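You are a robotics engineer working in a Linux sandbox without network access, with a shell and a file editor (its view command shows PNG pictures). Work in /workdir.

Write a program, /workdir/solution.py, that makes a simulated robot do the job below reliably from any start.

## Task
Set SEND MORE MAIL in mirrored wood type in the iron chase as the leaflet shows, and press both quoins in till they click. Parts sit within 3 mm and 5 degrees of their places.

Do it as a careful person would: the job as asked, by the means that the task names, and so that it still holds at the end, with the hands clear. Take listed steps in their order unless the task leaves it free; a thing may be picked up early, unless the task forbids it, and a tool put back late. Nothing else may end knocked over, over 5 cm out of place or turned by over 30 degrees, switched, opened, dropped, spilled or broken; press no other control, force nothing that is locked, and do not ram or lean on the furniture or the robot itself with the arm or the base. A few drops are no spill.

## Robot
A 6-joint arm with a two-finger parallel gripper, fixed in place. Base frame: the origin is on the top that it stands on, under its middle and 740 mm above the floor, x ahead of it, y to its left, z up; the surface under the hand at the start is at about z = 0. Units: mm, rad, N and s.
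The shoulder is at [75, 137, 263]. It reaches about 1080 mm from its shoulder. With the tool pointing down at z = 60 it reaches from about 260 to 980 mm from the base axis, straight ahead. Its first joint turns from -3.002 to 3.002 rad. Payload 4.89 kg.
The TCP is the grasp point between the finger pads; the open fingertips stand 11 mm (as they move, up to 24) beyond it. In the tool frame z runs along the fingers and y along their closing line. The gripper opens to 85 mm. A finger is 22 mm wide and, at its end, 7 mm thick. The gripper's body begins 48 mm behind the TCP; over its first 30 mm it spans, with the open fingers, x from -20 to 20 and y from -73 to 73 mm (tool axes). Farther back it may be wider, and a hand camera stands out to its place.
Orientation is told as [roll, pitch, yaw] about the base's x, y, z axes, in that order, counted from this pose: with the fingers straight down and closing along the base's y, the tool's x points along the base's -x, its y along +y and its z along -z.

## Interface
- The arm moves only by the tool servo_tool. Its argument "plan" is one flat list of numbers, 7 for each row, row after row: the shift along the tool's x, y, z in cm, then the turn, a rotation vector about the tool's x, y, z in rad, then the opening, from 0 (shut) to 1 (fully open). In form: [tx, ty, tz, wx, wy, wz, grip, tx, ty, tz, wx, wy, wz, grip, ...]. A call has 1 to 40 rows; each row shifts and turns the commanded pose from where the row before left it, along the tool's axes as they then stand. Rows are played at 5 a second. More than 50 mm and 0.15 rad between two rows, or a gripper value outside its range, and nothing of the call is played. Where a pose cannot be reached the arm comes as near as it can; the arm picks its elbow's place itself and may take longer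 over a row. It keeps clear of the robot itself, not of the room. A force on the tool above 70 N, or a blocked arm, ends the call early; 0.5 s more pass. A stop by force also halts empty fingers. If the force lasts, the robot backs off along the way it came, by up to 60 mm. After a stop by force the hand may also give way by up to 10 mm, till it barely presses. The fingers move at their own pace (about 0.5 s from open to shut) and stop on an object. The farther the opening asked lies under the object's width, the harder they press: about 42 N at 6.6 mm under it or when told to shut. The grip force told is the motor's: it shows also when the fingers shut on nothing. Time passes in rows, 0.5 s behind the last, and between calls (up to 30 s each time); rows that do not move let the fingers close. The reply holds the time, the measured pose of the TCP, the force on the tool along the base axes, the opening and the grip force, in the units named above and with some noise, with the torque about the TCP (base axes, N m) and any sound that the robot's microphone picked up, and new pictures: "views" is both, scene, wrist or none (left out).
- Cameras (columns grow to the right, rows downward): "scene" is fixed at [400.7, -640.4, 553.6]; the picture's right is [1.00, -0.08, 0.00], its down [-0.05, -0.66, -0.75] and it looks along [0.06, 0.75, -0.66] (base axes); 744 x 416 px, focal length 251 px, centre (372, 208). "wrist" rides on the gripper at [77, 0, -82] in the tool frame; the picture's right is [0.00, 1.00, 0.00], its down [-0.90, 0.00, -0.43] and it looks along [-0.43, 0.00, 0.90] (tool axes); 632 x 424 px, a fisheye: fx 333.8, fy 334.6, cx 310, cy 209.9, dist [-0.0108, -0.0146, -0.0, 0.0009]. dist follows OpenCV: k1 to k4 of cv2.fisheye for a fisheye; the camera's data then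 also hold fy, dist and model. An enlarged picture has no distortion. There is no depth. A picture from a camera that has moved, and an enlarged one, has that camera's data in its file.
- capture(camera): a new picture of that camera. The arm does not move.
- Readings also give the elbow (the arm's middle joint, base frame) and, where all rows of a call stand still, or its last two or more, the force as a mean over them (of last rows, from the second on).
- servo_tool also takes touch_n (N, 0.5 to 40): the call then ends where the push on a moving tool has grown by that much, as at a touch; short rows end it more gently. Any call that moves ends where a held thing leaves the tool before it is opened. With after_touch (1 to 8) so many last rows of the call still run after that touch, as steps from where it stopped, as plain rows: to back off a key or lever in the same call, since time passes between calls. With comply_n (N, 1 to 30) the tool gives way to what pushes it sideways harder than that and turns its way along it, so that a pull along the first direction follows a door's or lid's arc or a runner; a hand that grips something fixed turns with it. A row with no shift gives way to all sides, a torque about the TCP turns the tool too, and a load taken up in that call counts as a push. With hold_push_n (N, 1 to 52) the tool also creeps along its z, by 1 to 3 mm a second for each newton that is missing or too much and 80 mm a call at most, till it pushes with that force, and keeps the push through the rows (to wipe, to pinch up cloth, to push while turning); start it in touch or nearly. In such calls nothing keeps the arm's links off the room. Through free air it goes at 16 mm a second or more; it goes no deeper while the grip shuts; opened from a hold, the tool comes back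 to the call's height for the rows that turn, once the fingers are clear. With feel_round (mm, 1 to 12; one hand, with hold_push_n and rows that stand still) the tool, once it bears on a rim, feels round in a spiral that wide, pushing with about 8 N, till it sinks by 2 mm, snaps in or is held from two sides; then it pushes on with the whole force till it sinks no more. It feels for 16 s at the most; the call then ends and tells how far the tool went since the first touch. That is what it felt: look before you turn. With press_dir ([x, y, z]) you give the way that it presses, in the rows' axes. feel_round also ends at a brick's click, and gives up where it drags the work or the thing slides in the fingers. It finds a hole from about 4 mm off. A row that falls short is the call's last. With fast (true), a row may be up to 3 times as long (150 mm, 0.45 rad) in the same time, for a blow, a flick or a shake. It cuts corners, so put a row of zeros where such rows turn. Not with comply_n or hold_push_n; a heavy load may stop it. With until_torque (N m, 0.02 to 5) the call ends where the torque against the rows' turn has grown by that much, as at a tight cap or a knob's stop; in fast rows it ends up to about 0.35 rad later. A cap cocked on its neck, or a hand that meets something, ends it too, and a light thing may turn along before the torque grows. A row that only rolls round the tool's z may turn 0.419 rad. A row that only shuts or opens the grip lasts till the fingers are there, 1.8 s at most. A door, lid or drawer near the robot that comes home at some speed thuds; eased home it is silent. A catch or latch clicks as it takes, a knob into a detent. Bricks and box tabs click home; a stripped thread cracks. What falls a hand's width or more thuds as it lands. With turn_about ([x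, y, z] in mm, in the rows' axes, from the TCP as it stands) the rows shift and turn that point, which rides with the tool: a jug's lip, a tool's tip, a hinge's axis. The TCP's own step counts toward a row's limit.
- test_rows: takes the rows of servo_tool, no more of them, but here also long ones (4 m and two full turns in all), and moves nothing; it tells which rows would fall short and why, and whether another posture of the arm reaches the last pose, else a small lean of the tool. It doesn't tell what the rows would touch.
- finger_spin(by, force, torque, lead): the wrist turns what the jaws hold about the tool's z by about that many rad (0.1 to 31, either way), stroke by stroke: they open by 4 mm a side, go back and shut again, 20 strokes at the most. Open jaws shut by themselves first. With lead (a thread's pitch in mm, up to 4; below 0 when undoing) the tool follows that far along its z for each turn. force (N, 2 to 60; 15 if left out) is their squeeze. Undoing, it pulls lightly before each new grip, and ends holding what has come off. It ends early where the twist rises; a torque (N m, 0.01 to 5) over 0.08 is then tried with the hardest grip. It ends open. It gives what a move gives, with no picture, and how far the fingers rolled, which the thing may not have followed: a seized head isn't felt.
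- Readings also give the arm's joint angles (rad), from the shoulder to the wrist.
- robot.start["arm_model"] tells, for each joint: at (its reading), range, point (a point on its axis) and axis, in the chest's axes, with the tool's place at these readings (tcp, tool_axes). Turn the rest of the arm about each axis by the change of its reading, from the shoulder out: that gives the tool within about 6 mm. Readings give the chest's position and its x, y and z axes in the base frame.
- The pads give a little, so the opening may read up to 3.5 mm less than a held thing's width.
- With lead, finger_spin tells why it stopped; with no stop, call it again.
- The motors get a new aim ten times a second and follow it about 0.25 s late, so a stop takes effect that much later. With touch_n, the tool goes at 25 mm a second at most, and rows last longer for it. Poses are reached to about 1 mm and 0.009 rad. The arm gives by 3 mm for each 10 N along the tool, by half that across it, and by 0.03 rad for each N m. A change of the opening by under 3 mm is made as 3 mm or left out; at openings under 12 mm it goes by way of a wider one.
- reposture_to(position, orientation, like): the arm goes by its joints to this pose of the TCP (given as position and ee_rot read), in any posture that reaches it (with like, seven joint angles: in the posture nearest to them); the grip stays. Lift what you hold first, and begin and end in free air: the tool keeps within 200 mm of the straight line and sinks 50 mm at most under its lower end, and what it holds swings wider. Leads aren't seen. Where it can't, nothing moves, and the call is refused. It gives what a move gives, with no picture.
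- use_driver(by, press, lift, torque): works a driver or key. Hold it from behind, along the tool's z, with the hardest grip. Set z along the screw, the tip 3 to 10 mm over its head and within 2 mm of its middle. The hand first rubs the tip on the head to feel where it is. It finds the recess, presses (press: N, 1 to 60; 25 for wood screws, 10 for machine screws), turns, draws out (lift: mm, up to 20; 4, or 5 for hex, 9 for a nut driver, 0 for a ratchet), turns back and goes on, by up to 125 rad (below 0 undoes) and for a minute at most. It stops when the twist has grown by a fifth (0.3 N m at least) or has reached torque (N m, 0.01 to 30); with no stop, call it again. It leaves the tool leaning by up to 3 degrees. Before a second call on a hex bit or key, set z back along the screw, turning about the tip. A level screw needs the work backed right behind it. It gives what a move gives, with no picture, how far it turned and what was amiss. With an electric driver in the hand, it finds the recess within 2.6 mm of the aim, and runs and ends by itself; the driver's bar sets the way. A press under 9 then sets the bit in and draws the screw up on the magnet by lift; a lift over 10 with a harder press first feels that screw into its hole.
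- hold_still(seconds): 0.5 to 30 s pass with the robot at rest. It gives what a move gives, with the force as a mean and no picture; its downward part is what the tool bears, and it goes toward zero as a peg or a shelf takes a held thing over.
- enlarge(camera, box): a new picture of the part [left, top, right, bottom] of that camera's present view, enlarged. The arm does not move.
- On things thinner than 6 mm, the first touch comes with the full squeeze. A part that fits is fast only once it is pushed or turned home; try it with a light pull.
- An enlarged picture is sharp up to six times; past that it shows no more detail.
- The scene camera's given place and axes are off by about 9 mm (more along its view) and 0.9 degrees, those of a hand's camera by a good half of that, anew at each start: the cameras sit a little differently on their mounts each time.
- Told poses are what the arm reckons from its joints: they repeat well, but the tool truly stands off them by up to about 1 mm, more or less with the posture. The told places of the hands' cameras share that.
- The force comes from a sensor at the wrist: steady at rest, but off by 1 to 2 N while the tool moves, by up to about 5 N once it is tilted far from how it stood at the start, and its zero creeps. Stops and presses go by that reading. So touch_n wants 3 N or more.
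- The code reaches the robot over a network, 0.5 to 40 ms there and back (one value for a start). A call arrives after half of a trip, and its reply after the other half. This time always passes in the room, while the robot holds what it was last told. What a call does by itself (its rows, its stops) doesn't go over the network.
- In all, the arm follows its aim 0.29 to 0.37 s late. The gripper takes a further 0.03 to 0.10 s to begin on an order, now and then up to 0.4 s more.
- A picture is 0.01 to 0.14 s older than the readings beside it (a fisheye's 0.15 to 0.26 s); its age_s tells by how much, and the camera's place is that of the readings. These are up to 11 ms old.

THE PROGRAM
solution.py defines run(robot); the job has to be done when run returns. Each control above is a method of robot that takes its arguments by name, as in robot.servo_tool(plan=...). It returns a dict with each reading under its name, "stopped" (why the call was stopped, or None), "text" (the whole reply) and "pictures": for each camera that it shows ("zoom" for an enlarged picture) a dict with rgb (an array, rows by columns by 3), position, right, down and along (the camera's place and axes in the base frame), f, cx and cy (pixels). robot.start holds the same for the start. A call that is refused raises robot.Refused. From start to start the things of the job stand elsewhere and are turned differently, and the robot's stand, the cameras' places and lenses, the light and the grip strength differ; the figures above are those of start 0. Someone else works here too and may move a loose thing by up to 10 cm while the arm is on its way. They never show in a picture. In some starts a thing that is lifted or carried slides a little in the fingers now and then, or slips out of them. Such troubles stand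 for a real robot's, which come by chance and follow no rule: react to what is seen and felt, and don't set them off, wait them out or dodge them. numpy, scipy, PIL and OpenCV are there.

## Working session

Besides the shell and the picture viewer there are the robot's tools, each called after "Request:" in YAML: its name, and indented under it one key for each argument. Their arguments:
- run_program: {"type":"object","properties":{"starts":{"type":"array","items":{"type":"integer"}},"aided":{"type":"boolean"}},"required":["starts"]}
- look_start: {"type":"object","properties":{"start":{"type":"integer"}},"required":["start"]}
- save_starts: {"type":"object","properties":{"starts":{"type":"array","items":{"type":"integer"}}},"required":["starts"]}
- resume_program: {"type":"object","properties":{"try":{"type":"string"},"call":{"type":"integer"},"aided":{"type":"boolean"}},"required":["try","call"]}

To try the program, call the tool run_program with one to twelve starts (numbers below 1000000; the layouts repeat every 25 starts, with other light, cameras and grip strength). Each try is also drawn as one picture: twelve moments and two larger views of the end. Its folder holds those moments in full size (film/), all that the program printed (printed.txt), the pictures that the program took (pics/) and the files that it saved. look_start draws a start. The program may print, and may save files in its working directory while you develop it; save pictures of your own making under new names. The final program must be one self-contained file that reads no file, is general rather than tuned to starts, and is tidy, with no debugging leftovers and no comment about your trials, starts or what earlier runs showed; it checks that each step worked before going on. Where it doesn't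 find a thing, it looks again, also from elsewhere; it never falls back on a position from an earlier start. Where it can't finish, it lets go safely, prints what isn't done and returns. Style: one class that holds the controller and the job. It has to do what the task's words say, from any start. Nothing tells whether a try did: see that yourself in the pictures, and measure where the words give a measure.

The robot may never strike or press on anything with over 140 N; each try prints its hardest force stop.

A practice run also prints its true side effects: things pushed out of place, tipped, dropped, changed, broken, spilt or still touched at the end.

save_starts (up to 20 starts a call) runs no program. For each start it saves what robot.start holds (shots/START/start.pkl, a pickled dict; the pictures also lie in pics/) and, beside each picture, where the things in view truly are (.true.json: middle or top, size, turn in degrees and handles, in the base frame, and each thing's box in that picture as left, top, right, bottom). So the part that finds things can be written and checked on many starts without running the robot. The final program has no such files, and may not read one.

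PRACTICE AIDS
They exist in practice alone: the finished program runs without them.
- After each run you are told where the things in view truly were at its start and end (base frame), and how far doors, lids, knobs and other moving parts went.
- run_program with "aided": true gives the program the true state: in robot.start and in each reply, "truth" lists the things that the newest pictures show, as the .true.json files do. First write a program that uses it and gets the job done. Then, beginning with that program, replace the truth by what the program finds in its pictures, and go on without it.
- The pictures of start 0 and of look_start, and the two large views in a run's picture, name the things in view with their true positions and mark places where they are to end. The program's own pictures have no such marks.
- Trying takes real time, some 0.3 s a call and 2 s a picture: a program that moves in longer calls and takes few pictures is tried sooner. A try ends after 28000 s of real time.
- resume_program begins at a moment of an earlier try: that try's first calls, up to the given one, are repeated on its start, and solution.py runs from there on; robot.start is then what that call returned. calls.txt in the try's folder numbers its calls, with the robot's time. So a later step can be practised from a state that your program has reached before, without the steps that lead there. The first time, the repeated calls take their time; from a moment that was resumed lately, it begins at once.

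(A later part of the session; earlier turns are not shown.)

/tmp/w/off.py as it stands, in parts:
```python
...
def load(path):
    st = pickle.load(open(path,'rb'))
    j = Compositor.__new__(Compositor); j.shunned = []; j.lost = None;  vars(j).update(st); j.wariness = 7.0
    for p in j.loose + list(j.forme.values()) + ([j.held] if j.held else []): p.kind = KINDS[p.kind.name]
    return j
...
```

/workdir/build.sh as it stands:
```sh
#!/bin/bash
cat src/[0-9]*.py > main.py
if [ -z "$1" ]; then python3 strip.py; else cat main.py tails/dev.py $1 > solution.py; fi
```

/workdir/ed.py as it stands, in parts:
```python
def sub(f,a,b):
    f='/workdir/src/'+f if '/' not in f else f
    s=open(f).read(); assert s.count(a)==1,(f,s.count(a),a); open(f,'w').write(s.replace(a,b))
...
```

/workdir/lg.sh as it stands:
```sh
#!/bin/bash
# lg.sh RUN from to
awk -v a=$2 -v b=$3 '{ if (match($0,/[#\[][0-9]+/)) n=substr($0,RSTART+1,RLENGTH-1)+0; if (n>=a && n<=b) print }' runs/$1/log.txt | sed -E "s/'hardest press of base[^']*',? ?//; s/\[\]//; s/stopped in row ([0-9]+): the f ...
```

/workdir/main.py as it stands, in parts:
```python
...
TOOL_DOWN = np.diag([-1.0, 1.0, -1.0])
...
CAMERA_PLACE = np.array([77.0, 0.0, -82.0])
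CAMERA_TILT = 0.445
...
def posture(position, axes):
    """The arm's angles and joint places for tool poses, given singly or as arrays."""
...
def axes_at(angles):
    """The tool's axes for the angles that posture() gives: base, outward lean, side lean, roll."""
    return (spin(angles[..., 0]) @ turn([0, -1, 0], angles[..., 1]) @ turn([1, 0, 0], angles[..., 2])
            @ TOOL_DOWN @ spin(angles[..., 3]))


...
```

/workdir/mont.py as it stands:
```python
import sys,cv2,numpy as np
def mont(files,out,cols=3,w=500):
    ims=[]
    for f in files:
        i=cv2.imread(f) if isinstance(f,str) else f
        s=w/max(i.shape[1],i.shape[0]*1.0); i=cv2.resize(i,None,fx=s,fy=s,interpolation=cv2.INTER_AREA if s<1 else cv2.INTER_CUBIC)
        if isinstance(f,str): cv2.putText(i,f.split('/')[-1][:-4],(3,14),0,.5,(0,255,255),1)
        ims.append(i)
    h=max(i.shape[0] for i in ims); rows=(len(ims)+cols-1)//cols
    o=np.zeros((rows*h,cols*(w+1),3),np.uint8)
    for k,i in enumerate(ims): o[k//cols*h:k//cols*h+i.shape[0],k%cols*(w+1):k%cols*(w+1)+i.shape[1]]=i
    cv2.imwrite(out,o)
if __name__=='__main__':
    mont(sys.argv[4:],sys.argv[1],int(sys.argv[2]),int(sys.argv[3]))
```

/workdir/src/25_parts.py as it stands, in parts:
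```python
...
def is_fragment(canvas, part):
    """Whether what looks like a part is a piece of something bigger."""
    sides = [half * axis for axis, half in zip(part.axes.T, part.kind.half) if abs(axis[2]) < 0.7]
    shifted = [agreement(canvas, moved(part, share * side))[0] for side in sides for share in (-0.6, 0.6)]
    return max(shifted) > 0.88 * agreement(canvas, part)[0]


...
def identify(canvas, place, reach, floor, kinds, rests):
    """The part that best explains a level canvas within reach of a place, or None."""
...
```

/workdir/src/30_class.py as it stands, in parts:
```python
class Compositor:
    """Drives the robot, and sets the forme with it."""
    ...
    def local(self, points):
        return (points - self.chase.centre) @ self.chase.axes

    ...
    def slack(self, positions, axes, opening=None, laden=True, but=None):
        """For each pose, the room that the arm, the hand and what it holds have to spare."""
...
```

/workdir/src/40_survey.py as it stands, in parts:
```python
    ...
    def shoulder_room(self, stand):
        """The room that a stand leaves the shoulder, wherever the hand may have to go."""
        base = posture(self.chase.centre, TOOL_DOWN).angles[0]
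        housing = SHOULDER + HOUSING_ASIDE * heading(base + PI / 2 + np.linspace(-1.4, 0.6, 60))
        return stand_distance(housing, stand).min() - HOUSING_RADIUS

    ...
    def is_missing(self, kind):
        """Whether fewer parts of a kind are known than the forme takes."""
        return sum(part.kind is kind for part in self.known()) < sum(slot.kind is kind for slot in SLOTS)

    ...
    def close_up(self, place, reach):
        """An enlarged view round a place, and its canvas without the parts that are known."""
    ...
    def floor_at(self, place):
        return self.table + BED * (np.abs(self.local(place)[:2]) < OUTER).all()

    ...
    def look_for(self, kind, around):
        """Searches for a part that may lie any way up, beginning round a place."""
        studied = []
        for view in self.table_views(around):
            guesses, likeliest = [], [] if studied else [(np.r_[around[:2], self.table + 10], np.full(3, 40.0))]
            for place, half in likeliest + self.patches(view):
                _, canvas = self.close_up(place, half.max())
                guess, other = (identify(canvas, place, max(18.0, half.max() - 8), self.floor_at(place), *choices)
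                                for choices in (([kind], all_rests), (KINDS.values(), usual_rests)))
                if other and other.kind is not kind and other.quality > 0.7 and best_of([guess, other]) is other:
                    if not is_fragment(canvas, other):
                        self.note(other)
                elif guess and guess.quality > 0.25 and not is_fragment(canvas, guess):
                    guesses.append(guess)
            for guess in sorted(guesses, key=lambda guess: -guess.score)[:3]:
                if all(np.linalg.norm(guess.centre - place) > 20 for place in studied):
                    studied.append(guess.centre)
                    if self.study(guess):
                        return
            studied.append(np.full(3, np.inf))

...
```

```bash
cd /workdir && ./lg.sh 043_start29 425 445 170 | grep -v "enlarge$\|capture$" | head -22;  ./lg.sh 043_start29 770 870 220 | grep "^\[" | head -30
```

```text
 #425 t735 rows5 [-393.5 -108.9 80.9] F [0.2, -0.5, -1.3] op 40.1 0.0 
[426] note R at [-419.3 -104.6 10. ] up [0. 0. 1.] yaw 80.4 q 0.76
 #427 t736 rows1 [-398.6 -108.2 53.8] F [0.0, -0.2, -0.3] op 40.1 0.1 
 #428 t738 rows6 T [-404.2 -107.1 27.2] F [0.5, 0.2, -0.6] op 40.1 0.0 
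 #429 t740 rows1 [-404.2 -107.1 27.1] F [0.5, 0.4, -0.3] op 25.8 38.2 
 #430 t741 rows2 [-404.2 -107.2 27.1] F [0.5, 0.3, -0.3] op 25.8 39.2 
 #431 t742 rows3 [-404. -107.3 62.4] F [1.2, -0.5, -1.4] op 25.8 38.2 
 #432 t745 rows11 [-159.7 -157.1 63.3] F [0.1, -1.4, -1.1] op 25.8 37.9 
 #433 t747 rows6 T [-159.5 -157.7 50.2] F [0.8, -0.3, -0.3] op 25.8 38.7 ['STOP5
[433] TROUBLE something was in the way of the R
 #434 t748 rows3 [-159.6 -157.6 50.2] F [0.7, -0.3, -0.6] op 25.8 38.1 
[434] FILL 7 R
 #435 t751 rows10 [-160.6 46.5 62.8] F [0.3, -0.3, -1.1] op 25.8 38.3 
 #436 t753 rows6 T [-161.2 46.4 36.2] F [0.4, 0.0, -0.8] op 25.8 38.5 
 #437 t755 rows6 T [-161.4 46.4 27.2] F [1.1, -0.4, -0.2] op 25.8 38.7 ['STOP6
 #438 t756 rows1 [-161.4 46.4 27.1] F [0.8, -0.4, -0.6] op 39.4 0.1 
 #439 t757 rows2 [-161.4 46.4 27.2] F [1.3, -0.1, -0.6] op 39.4 0.1 
[439] note R at [-175.6 52.4 10. ] up [-0. -0. 1.] yaw 67.4 q 0.00
 #440 t758 rows4 [-149.9 41.6 81.3] F [0.4, -0.2, -1.4] op 39.4 0.1 
[440] grip R at [-175.6 52.4 10. ] up [-0. -0. 1.] yaw 67.4 q 0.00 (array([-81.5, -0. , 0. , -58.9]), 0.0, np.float64(56.0), None) 0.0s
 #441 t763 rows19 [-176. 52.3 89.1] F [0.8, 0.4, -0.4] op 55.8 0.1 
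[442] note R at [-175.6 51.5 10. ] up [-0. -0. 1.] yaw 66.5 q 0.78
[771] INJECT foot strip [-1. -73.7 71.8]
[772] TROUBLE the foot strip slipped out of the fingers
[774] FILL 16 foot strip
[776] INSPECT foot strip off [-0.5 -9. 0. ] yaw -0.3 q 0.83
[789] STUDY foot strip at [-0.9 -74. 14. ] up [0. 0. 1.] yaw -0.4 q 0.77 -> foot strip at [-0.3 -72.8 22.1] up [0. -0.3 1. ] yaw -0.0 q 0.72 True TRUE letter i [-6.2 -32.8 17.8] yaw 0 tilt 0 size [13.0, 42.0, 23.0]
[789] note foot strip at [-0.3 -72.8 22.1] up [0. -0.3 1. ] yaw -0.0 q 0.72
[789] grip foot strip at [-0.3 -72.8 22.1] up [0. -0.3 1. ] yaw -0.0 q 0.72 (array([-65.2, 0. , 0. , 24.9]), np.float64(-0.003175155506961923), np.float64(25.0), array([155.2, -221.2, 34.1])) 1.0s
[791] note foot strip at [1.8 -66.8 22.1] up [0. -0.3 1. ] yaw -0.4 q 0.80
[791] grip foot strip at [1.8 -66.8 22.1] up [0. -0.3 1. ] yaw -0.4 q 0.80 (array([-68.2, 0. , 0. , 22.2]), np.float64(-0.0031751555069619397), np.float64(31.0), array([59.7, -246.3, 34.4])) 1.1s
[793] note foot strip at [1. -67.2 22.1] up [0. -0.3 1. ] yaw 1.0 q 0.81
[798] TROUBLE the foot strip was not gripped properly
[800] FILL 16 foot strip
[802] INSPECT foot strip off [0.8 -15.2 0. ] yaw -0.0 q 0.99
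[820] STUDY foot strip at [-470.5 71.2 8. ] up [0. 0. 1.] yaw -24.2 q 0.54 -> None None None
[845] STUDY foot strip at [-12. -74.4 14. ] up [0. 0. 1.] yaw -1.4 q 0.63 -> foot strip at [-0.4 -77.4 14. ] up [-0. -0. 1.] yaw -1.7 q 0.77 False TRUE letter i [-6.2 -32.8 17.8] yaw 0 tilt 0 size [13.0, 42.0, 23.0]
[845] note foot strip at [-0.4 -77.4 14. ] up [-0. -0. 1.] yaw -1.7 q 0.77
[845] grip foot strip at [-0.4 -77.4 14. ] up [-0. -0. 1.] yaw -1.7 q 0.77 None 0.7s
[850] short None
[855] short None
[860] short -0.5
[860] FILL 17 quoin
[860] grip quoin at [357. 78.9 9. ] up [0. 1. 0.] yaw 37.9 q 0.83 (array([-21.6, -26.9, -37.5, -50.1]), np.float64(-0.7853981633974483), np.float64(50.0), array([186.9, -180.6, 25.6])) 0.1s
[862] note quoin at [354.6 79.1 9. ] up [0. 1. 0.] yaw 37.9 q 0.85
```

```bash
cd /workdir && cat > /tmp/e7.py <<'EOF'
import sys; sys.path.insert(0,'/workdir')
from ed import *
sub('40_survey.py','''                _, canvas = self.close_up(place, half.max())
                guess, other = (identify(canvas, place, max(18.0, half.max() - 8), self.floor_at(place), *choices)
''','''                canvas, floor = self.close_up(place, half.max())[1], self.floor_at(place)
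                guess, other = (identify(canvas, place, max(18.0, half.max() - 8), floor, *choices)
''')
sub('40_survey.py','''                    if not is_fragment(canvas, other):
''','''                    if not is_fragment(canvas, other) and (floor == self.table or self.is_missing(other.kind)):
''')
EOF
python3 /tmp/e7.py; ./build.sh tails/drops2.py; python3 -c "import solution"; awk 'length>120{print FILENAME": "FNR": "length}' src/*.py
```

```text
src/50_handle.py: 148: 121
```

Request:
run_program:
  starts: [25,27,33,35]
  aided: true

```text
start 25: the program ran to its end; ended at 2566 s after 1901 calls; force stops 0; side effects: none; picture: runs/044_start25/film.png
truly, at the start (base frame, mm): side furniture strip middle [917.0, -63.0, 8.0], turned 36.0 degrees; letter s block middle [747.0, -319.0, 12.0], turned -57.0 degrees; letter e block middle [719.0, -251.0, 12.0], turned -12.0 degrees; letter n block middle [663.0, -217.0, 12.0], turned 105.0 degrees; letter d block middle [506.0, -429.0, 12.0], turned -88.0 degrees; thin reglet strip middle [961.0, 187.0, 4.0], turned -137.0 degrees; letter m block middle [616.0, -515.0, 12.0], turned 96.0 degrees; letter o block middle [903.0, -315.0, 12.0], turned 99.0 degrees; letter r block middle [533.0, -157.0, 12.0], turned -2.0 degrees; letter e block middle [896.0, -187.0, 12.0], turned -109.0 degrees; thin reglet strip middle [1081.0, -171.0, 4.0], turned 13.0 degrees; letter m block middle [583.0, -370.0, 12.0], turned 27.0 degrees; letter a block middle [381.0, -135.0, 12.0], turned 86.0 degrees; letter i block middle [611.0, -259.0, 12.0], turned 25.0 degrees; letter l block middle [819.0, -283.0, 12.0], turned 33.0 degrees; blank spacer middle [826.0, 119.0, 8.0], turned 146.0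 degrees
truly, at the end (base frame, mm): side furniture strip middle [707.0, -109.0, 14.0], turned 45.0 degrees; letter s block middle [749.0, 4.0, 18.0], turned 45.0 degrees; letter e block middle [722.0, -94.0, 18.0], turned 45.0 degrees; letter n block middle [711.0, -34.0, 18.0], turned 45.0 degrees; letter d block middle [689.0, -56.0, 18.0], turned 45.0 degrees; thin reglet strip middle [736.0, -45.0, 14.0], turned -135.0 degrees; letter m block middle [817.0, -70.0, 18.0], turned 45.0 degrees; letter o block middle [759.0, -57.0, 18.0], turned 45.0 degrees; letter r block middle [740.0, -76.0, 18.0], turned 45.0 degrees; letter e block middle [731.0, -14.0, 18.0], turned 45.0 degrees; thin reglet strip middle [772.0, -80.0, 14.0], turned -135.0 degrees; letter m block middle [782.0, -34.0, 18.0], turned 45.0 degrees; letter a block middle [794.0, -93.0, 18.0], turned 45.0 degrees; letter i block middle [779.0, -108.0, 18.0], turned 45.0 degrees; letter l block middle [767.0, -121.0, 18.0], turned 45.0 degrees; blank spacer middle [754.0, -133.0, 14.0], turned 45.0 degrees
375 the reglet slipped out of the fingers
590 the side strip slipped out of the fingers
1588 the quoin could not be set
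ABORT call cap
16 checked; off: side>quoi 91.1,-17.6,-9
leans 0 drags 5
drops 3

start 27: the program ran to its end; ended at 2961 s after 1901 calls; force stops 0; side effects: none; picture: runs/044_start27/film.png
truly, at the start (base frame, mm): side furniture strip middle [1000.0, 212.0, 8.0], turned -144.0 degrees; letter s block middle [644.0, -404.0, 12.0], turned -175.0 degrees; letter e block middle [912.0, -259.0, 12.0], turned -135.0 degrees; letter n block middle [440.0, -180.0, 12.0], turned 27.0 degrees; letter d block middle [455.0, -370.0, 12.0], turned 84.0 degrees; thin reglet strip middle [1007.0, 32.0, 4.0], turned 49.0 degrees; letter m block middle [599.0, -313.0, 12.0], turned 140.0 degrees; letter o block middle [839.0, -380.0, 12.0], turned 67.0 degrees; letter r block middle [660.0, -480.0, 12.0], turned 96.0 degrees; letter e block middle [501.0, -225.0, 12.0], turned 137.0 degrees; thin reglet strip middle [949.0, -158.0, 4.0], turned 127.0 degrees; letter m block middle [692.0, -235.0, 12.0], turned -115.0 degrees; letter a block middle [622.0, -183.0, 12.0], turned 132.0 degrees; letter i block middle [874.0, -188.0, 12.0], turned 165.0 degrees; letter l block middle [529.0, -275.0, 12.0], turned -163.0 degrees; blank spacer middle [940.0, -63.0, 8.0], turned -159.0 degrees
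truly, at the end (base frame, mm): side furniture strip middle [707.0, -109.0, 14.0], turned -135.0 degrees; letter s block middle [749.0, 4.0, 18.0], turned 45.0 degrees; letter e block middle [722.0, -94.0, 18.0], turned 45.0 degrees; letter n block middle [711.0, -34.0, 18.0], turned 45.0 degrees; letter d block middle [689.0, -56.0, 18.0], turned 45.0 degrees; thin reglet strip middle [736.0, -44.0, 14.0], turned 45.0 degrees; letter m block middle [782.0, -34.0, 18.0], turned 45.0 degrees; letter o block middle [759.0, -57.0, 18.0], turned 45.0 degrees; letter r block middle [740.0, -76.0, 18.0], turned 45.0 degrees; letter e block middle [731.0, -14.0, 18.0], turned 45.0 degrees; thin reglet strip middle [772.0, -80.0, 14.0], turned 45.0 degrees; letter m block middle [817.0, -70.0, 18.0], turned 45.0 degrees; letter a block middle [794.0, -93.0, 18.0], turned 45.0 degrees; letter i block middle [779.0, -108.0, 18.0], turned -135.0 degrees; letter l block middle [767.0, -121.0, 18.0], turned 45.0 degrees; blank spacer middle [754.0, -133.0, 14.0], turned -135.0 degrees
250 the M was not gripped properly
274 the M slipped out of the fingers
467 the M slipped out of the fingers
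668 the foot strip slipped out of the fingers
707 the arm was stopped on its way: a link of the arm has no room
1147 the foot strip has to be looked at anew
1219 the quoin slipped out of the fingers
1347 the quoin slipped out of the fingers
1411 the quoin does not go into its gap
1431 the quoin slipped out of the fingers
1497 the quoin slipped out of the fingers
ABORT call cap
16 checked; off: side>S 323.8,-30.8,171
leans 0 drags 6
drops 9

start 33: the simulator could not run this start; take another

start 35: the program ran to its end; ended at 33 s after 16 calls; force stops 0; side effects: none; picture: runs/044_start35/film.png
truly, at the start (base frame, mm): side furniture strip middle [953.0, -19.0, 8.0], turned -37.0 degrees; letter s block middle [202.0, -112.0, 12.0], turned 47.0 degrees; letter e block middle [439.0, -112.0, 12.0], turned -81.0 degrees; letter n block middle [624.0, -174.0, 12.0], turned -135.0 degrees; letter d block middle [700.0, 137.0, 12.0], turned 42.0 degrees; thin reglet strip middle [831.0, -176.0, 4.0], turned -46.0 degrees; letter m block middle [468.0, -220.0, 12.0], turned 121.0 degrees; letter o block middle [558.0, -382.0, 12.0], turned 109.0 degrees; letter r block middle [360.0, -183.0, 12.0], turned 37.0 degrees; letter e block middle [517.0, -317.0, 12.0], turned 54.0 degrees; thin reglet strip middle [835.0, 300.0, 4.0], turned -65.0 degrees; letter m block middle [375.0, -387.0, 12.0], turned 99.0 degrees; letter a block middle [809.0, -307.0, 12.0], turned -64.0 degrees; letter i block middle [570.0, -217.0, 12.0], turned -114.0 degrees; letter l block middle [465.0, -448.0, 12.0], turned 69.0 degrees; blank spacer middle [794.0, 84.0, 8.0], turned -144.0 degrees
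truly, at the end (base frame, mm): side furniture strip middle [953.0, -19.0, 8.0], turned -37.0 degrees; letter s block middle [202.0, -112.0, 12.0], turned 47.0 degrees; letter e block middle [439.0, -112.0, 12.0], turned -81.0 degrees; letter n block middle [624.0, -174.0, 12.0], turned -135.0 degrees; letter d block middle [700.0, 137.0, 12.0], turned 42.0 degrees; thin reglet strip middle [831.0, -176.0, 4.0], turned -46.0 degrees; letter m block middle [468.0, -220.0, 12.0], turned 121.0 degrees; letter o block middle [558.0, -382.0, 12.0], turned 109.0 degrees; letter r block middle [360.0, -183.0, 12.0], turned 37.0 degrees; letter e block middle [517.0, -317.0, 12.0], turned 54.0 degrees; thin reglet strip middle [835.0, 300.0, 4.0], turned -65.0 degrees; letter m block middle [375.0, -387.0, 12.0], turned 99.0 degrees; letter a block middle [809.0, -307.0, 12.0], turned -64.0 degrees; letter i block middle [570.0, -217.0, 12.0], turned -114.0 degrees; letter l block middle [465.0, -448.0, 12.0], turned 69.0 degrees; blank spacer middle [794.0, 84.0, 8.0], turned -144.0 degrees
7 the chase was not seen well enough
10 the chase was not seen well enough
13 the chase was not seen well enough
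Not done: the chase was not seen well enough.
Not set: S, E, N, D, reglet, M, O, R, E, reglet, M, A, I, L, spacer, side strip, foot strip, quoin, quoin. Quoins pressed home: 0 of 2.
0 checked; off: 
leans 0 drags 0
drops 0
```

```bash
cd /workdir; cat runs/044_start35/log.txt | cut -c1-150 | head -30; ls runs/044_start35/pics | head -30; python3 mont.py v/a.png 3 500 $(ls runs/044_start35/pics/*.png | head -6)
```

```text
   #1 t2 rows7  [758.9  77.5 399.8] F [-0.2, -0.1, 0.5] op 85.0 0.1 
   #2 t6 rows9  [651.4 -74.9 399.8] F [-0.3, 0.4, 0.5] op 85.0 0.0 
   #3 capture
   #4 t14 rows28  [ -1.5 220.3 519.7] F [0.0, 0.6, 0.1] op 85.0 0.0 
   #5 capture
   #6 t22 rows32  [ 68.6  16.4 124.1] F [0.2, 1.0, 0.5] op 0.0 29.9 
   #7 enlarge
[7] TROUBLE the chase was not seen well enough
   #8 t23 rows3  [ 68.6  16.4 124. ] F [0.0, 1.2, 0.5] op 0.0 30.1 
   #9 t25 rows5  [ 68.6  16.4 124. ] F [0.2, 0.9, 0.4] op 0.0 30.0 
   #10 enlarge
[10] TROUBLE the chase was not seen well enough
   #11 t26 rows3  [ 68.6  16.4 124. ] F [0.0, 0.9, 0.6] op 0.0 29.9 
   #12 t28 rows5  [ 68.6  16.4 124. ] F [-0.1, 0.8, 0.6] op 0.0 29.8 
   #13 enlarge
[13] TROUBLE the chase was not seen well enough
   #14 t30 rows3  [ 68.6  16.4 124. ] F [0.1, 1.1, 0.7] op 0.0 29.5 
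   #15 t31 rows3  [ 68.6  16.4 124. ] F [-0.1, 1.0, 0.6] op 0.0 29.2 
   #16 t33 rows8  [ 68.5  17.8 249.6] F [-0.2, 1.0, 0.2] op 0.0 30.1 
000_scene.json
000_scene.png
000_wrist.json
000_wrist.png
004_wrist.json
004_wrist.png
007_wrist.json
007_wrist.png
010_zoom.json
010_zoom.png
013_zoom.json
013_zoom.png
017_zoom.json
017_zoom.png
```

View /workdir/v/a.png

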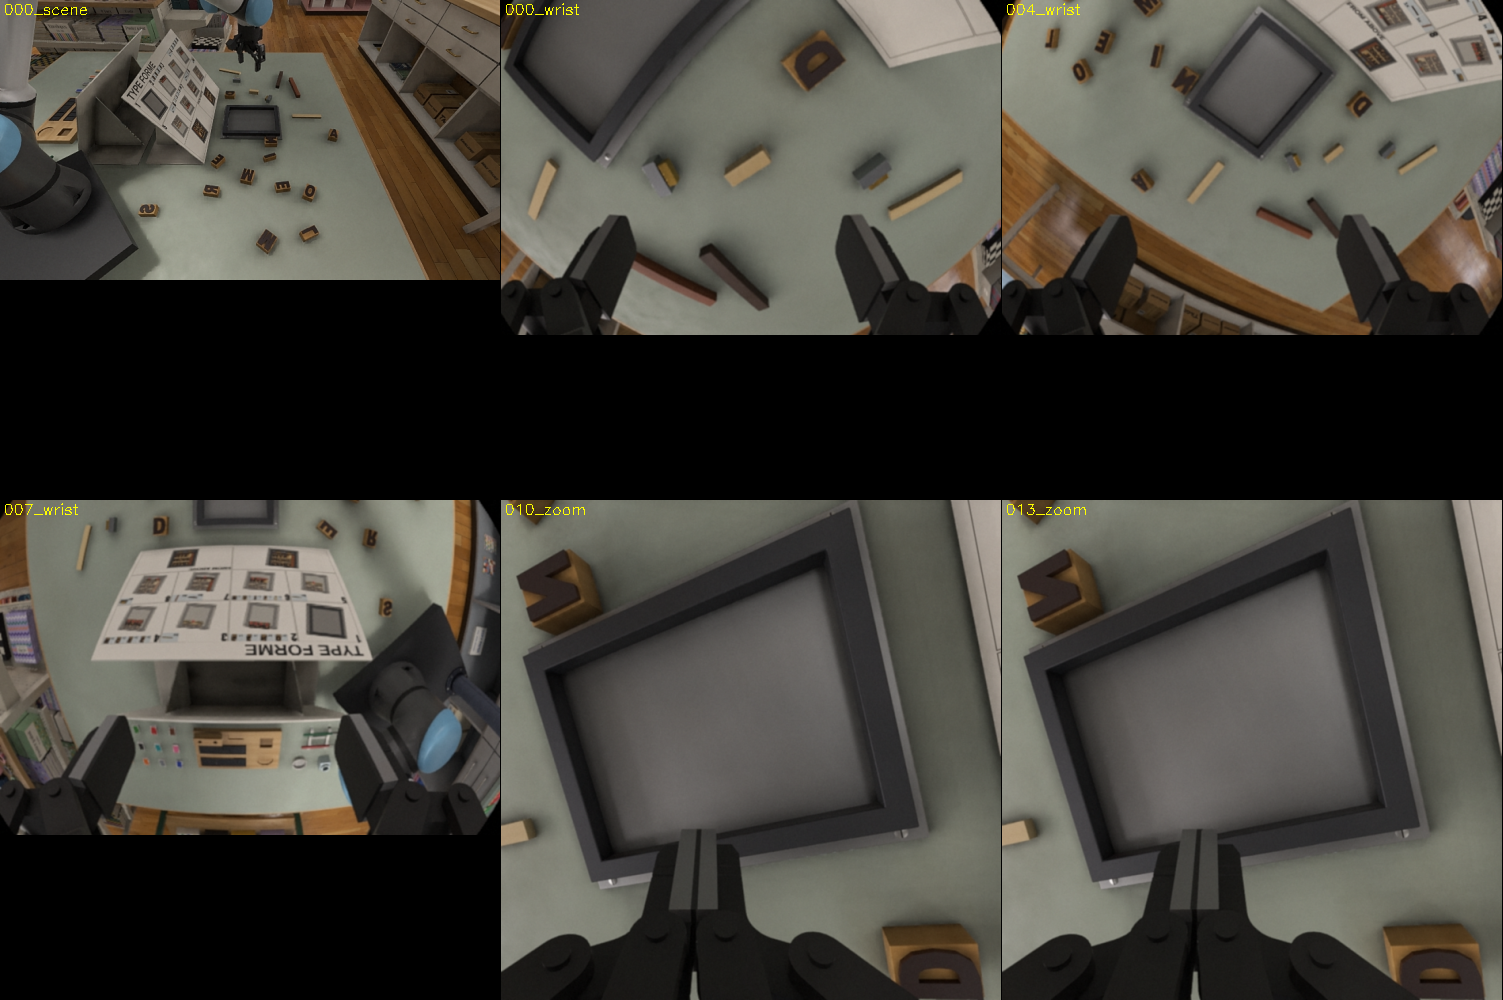

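```bash
cd /workdir && cat off.py | head -30; cat > t35.py <<'EOF'
from off import *
import glob
def job(f):
    st = pickle.load(open(f,'rb')); j = Compositor.__new__(Compositor); vars(j).update(st); j.loose=[]; j.forme={}; j.held=None; j.wariness=7
    for s in j.stands: s.centre = getattr(s,'home',s.centre)
    return j
if __name__ == '__main__':
  for f in sys.argv[1:]:
    j = job(f); base = posture(j.chase.centre, TOOL_DOWN).angles[0]; j.opening = 0
    print(f, j.chase.centre.round(), [j.local(s.centre).round() for s in j.stands], [j.shoulder_room(s).round() for s in j.stands])
    for lean, roll in zip([(0, 0), (0.45, 0), (0, -0.4), (0, 0), (0, 0.4), (-0.4, 0), (0, 0)], np.linspace(-2.4, 2.4, 7)):
        axes = axes_at(np.r_[base, lean, roll])
        sight = axes @ [-np.sin(CAMERA_TILT - 0.2), 0, np.cos(CAMERA_TILT - 0.2)]
        places = j.chase.centre - np.outer([230, 270, 320, 380], sight) - axes @ CAMERA_PLACE
        print('  ', j.slack(places, np.tile(axes, (4, 1, 1))).round(), end='')
    print()
EOF
python3 t35.py runs/044_start35/state_end.pkl runs/040_start10/state_s00.pkl runs/040_start1/state_s00.pkl runs/042_start28/state_s00.pkl runs/039_start8/state_s00.pkl
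```

```text
import pickle, time, sys, numpy as np
import main as M
from main import *
np.set_printoptions(suppress=True, precision=1, linewidth=200)
def load(path):
    st = pickle.load(open(path,'rb'))
    j = Compositor.__new__(Compositor); j.shunned = []; j.lost = None;  vars(j).update(st); j.wariness = 7.0
    for p in j.loose + list(j.forme.values()) + ([j.held] if j.held else []): p.kind = KINDS[p.kind.name]
    return j
def draw(j, poses=(), size=800, scale=0.55, name=None):
    im = np.full((size,size,3),255,np.uint8)
    def P(p): p=np.asarray(p); return np.stack([size*0.2+p[...,0]*scale, size/2-p[...,1]*scale],-1).astype(np.int32)
    def box(c,a,h,col): cv2.polylines(im,[cv2.convexHull(P(c+corners(h)@a.T))],True,col,1,cv2.LINE_AA)
    for b in j.fixtures(): box(*b,(0,0,0))
    for p in j.loose+list(j.forme.values()):
        box(*boxes_of(p)[0],(0,0,200)); cv2.putText(im,p.kind.name[:3],tuple(int(v) for v in P(p.centre)+[8,-8]),0,0.4,(0,100,0),1,cv2.LINE_AA)
    for s in j.stands:
        box(s.centre+s.axes@[0,STAND_DEPTH/2,0],s.axes,np.array([STAND_HALF_WIDTH,STAND_DEPTH/2,1]),(200,0,0))
        cv2.line(im,*[tuple(int(v) for v in P(s.centre+s.axes@[x,STAND_LEAN,0])) for x in (-210,210)],(200,0,200),2)
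    for pos,ax in poses:
        c,r,w = arm_balls(pos[None],ax[None])
        d = j.stand_distance(c[0])-r
        for cc,rr,dd in zip(c[0],r,d): cv2.circle(im,tuple(int(v) for v in P(cc)),int(rr*scale),(0,0,255) if dd<5 else (180,180,180),1)
    return im
def loadview(f, mount=np.zeros(6)):
    import dv
    c=dv.load(f); j=Compositor.__new__(Compositor); j.mount=mount; j.tint=None
    v=j.view_from(c,False); return remounted(v,mount)
runs/044_start35/state_end.pkl [644. -52.   0.] [array([ 18., 150.,   0.]), array([ -0., 560.,   0.])] [np.float64(17.0), np.float64(-48.0)]
   [18. 17. 15. 13.]   [-4. 16. 15. 10.]   [39. 45. 51. 54.]   [15. 15. 15. 15.]   [-17. -19. -21. -24.]   [-2. -0.  1.  0.]   [12. 14. 15. 17.]
runs/040_start10/state_s00.pkl [654. -46.  -0.] [array([  8., 148.,   0.]), array([  3., 561.,   0.])] [np.float64(22.0), np.float64(-33.0)]
   [29. 27. 26. 24.]   [-1. 18. 26. 21.]   [46. 52. 58. 64.]   [23. 26. 26. 26.]   [ -7.  -7. -10. -12.]   [5. 7. 7. 7.]   [23. 24. 26. 28.]
runs/040_start1/state_s00.pkl [690. -11.   1.] [array([ -1., 129.,  -1.]), array([ -1., 558.,   0.])] [np.float64(65.0), np.float64(13.0)]
   [63. 64. 66. 66.]   [-8. 16. 55. 63.]   [76. 84. 90. 96.]   [57. 61. 66. 68.]   [33. 35. 36. 33.]   [39. 40. 41. 39.]   [58. 62. 66. 69.]
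runs/042_start28/state_s00.pkl [689. -81.   0.] [array([-20., 145.,   0.]), array([  1., 561.,   0.])] [np.float64(39.0), np.float64(-19.0)]
   [60. 60. 59. 57.]   [-6. 16. 55. 54.]   [76. 81. 87. 93.]   [54. 58. 59. 59.]   [24. 26. 24. 22.]   [35. 36. 36. 34.]   [55. 57. 59. 61.]
runs/039_start8/state_s00.pkl [689. -82.  -1.] [array([  0., 130.,   1.]), array([  2., 557.,   0.])] [np.float64(63.0), np.float64(-17.0)]
   [63. 63. 61. 60.]   [-18.  10.  53.  57.]   [76. 84. 89. 96.]   [56. 61. 62. 62.]   [27. 29. 27. 24.]   [38. 39. 39. 37.]   [58. 60. 62. 63.]
```

```bash
cd /workdir && ./lg.sh 044_start25 60 100 150 | grep "^\[" | grep -i "quoin\|FILL"; ./lg.sh 044_start25 585 900 200 | grep "^\[" | grep -v "check" | head -50
```

```text
[64] note quoin at [373.9 -9.7 9. ] up [0. 1. 0.] yaw 49.4 q 0.80
[81] FILL 0 S
[588] INJECT side strip [-56.9 -18.8 75.4]
[590] TROUBLE the side strip slipped out of the fingers
[592] FILL 15 side strip
[594] INSPECT side strip off [-0. -11.3 0. ] yaw 0.0 q 0.99
[608] STUDY side strip at [-57.2 6.2 14. ] up [0. 0. 1.] yaw -0.0 q 0.97 -> side strip at [-56.9 6.4 14. ] up [-0. 0. 1.] yaw 0.1 q 0.74 False TRUE side furn [-56.6 7.1 14.5] yaw -0 tilt 0 size [17.0,
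[608] note side strip at [-56.9 6.4 14. ] up [-0. 0. 1.] yaw 0.1 q 0.74
[608] grip side strip at [-56.9 6.4 14. ] up [-0. 0. 1.] yaw 0.1 q 0.74 None 0.6s
[613] short -0.4
[615] INSPECT side strip off [-0.4 -0.6 0. ] yaw 0.0 q 0.99
[615] FILL 16 foot strip
[615] grip foot strip at [235.1 -26.4 8. ] up [0. 0. 1.] yaw 84.1 q 0.83 (array([-4.4, 0. , 0. , -133.6]), 0.0, np.float64(31.0), None) 0.0s
[617] note foot strip at [233.6 -26.7 8. ] up [0. 0. 1.] yaw 84.1 q 0.97
[635] short None
[640] short -0.4
[640] FILL 17 quoin
[640] grip quoin at [373.9 -9.7 9. ] up [0. 1. 0.] yaw 49.4 q 0.80 (array([2.1, 30. , 1.1, -2. ]), np.float64(-0.5235987755982988), np.float64(50.0), array([-214.8, 22.3, 27.2])) 0.6s
[642] note quoin at [372.5 -9.9 9. ] up [0. 1. 0.] yaw 49.4 q 0.72
[652] note quoin at [-209.1 18. 9. ] up [0. 1. -0.] yaw 45.0 q 0.00
[653] grip quoin at [-209.1 18. 9. ] up [0. 1. -0.] yaw 45.0 q 0.00 (array([-26.7, -41.8, -18.5, -19.6]), np.float64(-0.7853981633974483), np.float64(50.0), array([-216.4, 33. , 25.6])) 0.1s
[655] note quoin at [-209.9 18.2 9. ] up [0. 1. -0.] yaw 45.0 q 0.86
[665] note quoin at [-209.5 17.2 7. ] up [0. 0. 1.] yaw 22.4 q 0.00
[666] grip quoin at [-209.5 17.2 7. ] up [0. 0. 1.] yaw 22.4 q 0.00 (array([-35.3, -0. , 0. , -102.7]), 0.0, np.float64(32.0), None) 0.0s
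[668] note quoin at [-209.6 17.3 7. ] up [0. 0. 1.] yaw 22.4 q 0.62
[674] TROUBLE the arm was stopped on its way: stopped in row 7: the held thing left the tool; the commanded pose is now the measured one
[675] FILL 17 quoin
[732] STUDY quoin at [-114.3 -64. 7. ] up [0. 0. 1.] yaw 20.7 q 0.33 -> quoin at [-76.2 -65.6 15. ] up [0. -0. -1.] yaw 93.0 q 0.94 False TRUE blank spa [-40.4 -31.8 14.5] yaw -0 tilt 0 size [14.0, 42
[773] grip quoin at [130.5 44.8 9. ] up [0. 1. 0.] yaw 157.9 q 0.87 (array([-7. , 0. , 0. , -119.9]), np.float64(0.0), np.float64(50.0), array([-211.1, 17.1, 24.8])) 0.9s
[775] note quoin at [130.1 44.1 9. ] up [0. 1. 0.] yaw 157.9 q 0.89
[785] note quoin at [-210.6 17.8 9. ] up [-0. 1. 0.] yaw 112.5 q 0.00
[786] grip quoin at [-210.6 17.8 9. ] up [-0. 1. 0.] yaw 112.5 q 0.00 (array([-16.7, -5.8, -44.7, -81.8]), np.float64(-0.7853981633974483), np.float64(50.0), array([-225.5, 23.9, 25.6])) 0.1s
[788] note quoin at [-210.5 16.9 9. ] up [-0. 1. 0.] yaw 112.8 q 0.85
[798] note quoin at [-209.7 17.3 7. ] up [0. 0. 1.] yaw 67.5 q 0.00
[799] grip quoin at [-209.7 17.3 7. ] up [0. 0. 1.] yaw 67.5 q 0.00 (array([-35.3, -0. , -0. , -147.9]), 0.0, np.float64(32.0), None) 0.0s
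[801] note quoin at [-210.1 16.8 7. ] up [0. 0. 1.] yaw 67.5 q 0.58
[816] INSPECT quoin off [-0.6 -0.8 0. ] yaw -0.9 q 0.76
[816] FILL 18 quoin
[876] STUDY quoin at [-89.1 -76.1 9. ] up [0. 1. 0.] yaw -155.3 q 0.58 -> quoin at [-76. -49.3 15. ] up [0. 0. -1.] yaw 90.0 q 0.96 False TRUE blank spa [-40.4 -31.8 14.5] yaw -0 tilt 0 size [14.0, 42
```

```bash
cd /workdir && ./lg.sh 044_start25 672 690 160; ls runs/044_start25/pics | grep png | awk -F_ '$1>=0' | tail -n +1 | awk 'NR%1==0' | grep wrist | sed -n 1,40p | tr '\n' ' '; grep -n "" runs/044_start25/calls.txt | sed -n 674,682p | cut -c1-120
```

```text
 #672 t1124 rows2 [-209.2 17.3 41.1] F [0.1, 0.7, 0.4] op 12.0 39.7 
 #673 t1125 rows3 [-209.2 17.5 77.2] F [0.4, 0.5, -1.0] op 12.0 40.3 
 #674 t1127 rows8 [-87.2 -79.2 82. ] F [-0.1, 1.0, 0.3] op 2.1 0.2 ['stopped in row 7: the held thing left the tool; the commanded pose is now the measured one'
[674] TROUBLE the arm was stopped on its way: stopped in row 7: the held thing left the tool; the commanded pose is now the measured one
 #675 t1128 rows3 [-87.3 -79.1 81.9] F [0.0, 0.8, 0.3] op 2.1 0.1 
[675] FILL 17 quoin
 #676 t1132 rows15 [-31.1 -70. 342.9] F [0.1, 0.1, -0.1] op 84.9 0.1 
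 #677 capture
 #678 enlarge
 #679 enlarge
 #680 enlarge
 #681 enlarge
 #682 enlarge
 #683 enlarge
 #684 enlarge
 #685 enlarge
 #686 enlarge
 #687 enlarge
 #688 t1139 rows12 [-326.6 -101.6 343.3] F [1.1, 0.8, -0.5] op 84.9 0.0 
 #689 capture
 #690 enlarge
000_wrist.png 004_wrist.png 007_wrist.png 054_wrist.png 056_wrist.png 084_wrist.png 1016_wrist.png 1025_wrist.png 1033_wrist.png 1038_wrist.png 1048_wrist.png 1050_wrist.png 1052_wrist.png 1055_wrist.png 1063_wrist.png 1076_wrist.png 1082_wrist.png 1089_wrist.png 1097_wrist.png 1114_wrist.png 1119_wrist.png 1129_wrist.png 1135_wrist.png 1138_wrist.png 1141_wrist.png 1149_wrist.png 1151_wrist.png 1161_wrist.png 1180_wrist.png 1184_wrist.png 1190_wrist.png 1200_wrist.png 1208_wrist.png 1212_wrist.png 1231_wrist.png 1244_wrist.png 1250_wrist.png 1255_wrist.png 1258_wrist.png 1264_wrist.png 674:674 1127.0 s servo_tool
675:675 1128.3 s servo_tool
676:676 1132.0 s servo_tool
677:677 1132.0 s capture
678:678 1132.2 s enlarge
679:679 1132.7 s enlarge
680:680 1133.1 s enlarge
681:681 1133.2 s enlarge
682:682 1133.9 s enlarge
```

```bash
cd /workdir && ls runs/044_start25/pics/*.png | sed 's/.*\///' | sort -n | awk -F_ '$1>1000 && $1<1200' | tr '\n' ' ' | cut -c1-200; python3 - <<'EOF'
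import glob,json,os
fs=sorted(glob.glob('/workdir/runs/044_start25/pics/*.json'), key=lambda f:int(os.path.basename(f).split('_')[0]))
d=json.load(open(fs[50])); print(d.keys())
print([os.path.basename(f) for f in fs if 'wrist' in f][:14])
EOF
```

```text
1001_zoom.png 1002_zoom.png 1003_zoom.png 1004_zoom.png 1005_zoom.png 1006_zoom.png 1008_zoom.png 1010_zoom.png 1012_zoom.png 1014_zoom.png 1016_wrist.png 1017_zoom.png 1018_zoom.png 1019_zoom.png 102
dict_keys(['position', 'right', 'down', 'along', 'f', 'cx', 'cy', 'age_s'])
['000_wrist.json', '004_wrist.json', '007_wrist.json', '054_wrist.json', '056_wrist.json', '084_wrist.json', '425_wrist.json', '652_wrist.json', '735_wrist.json', '747_wrist.json', '761_wrist.json', '777_wrist.json', '793_wrist.json', '798_wrist.json']
```

```bash
cd /workdir && P=runs/044_start25/pics; python3 mont.py v/a.png 4 380 $P/735_wrist.png $P/73[6-9]_zoom.png $P/74[0-5]_zoom.png $P/747_wrist.png
```

```text
(no output)
```

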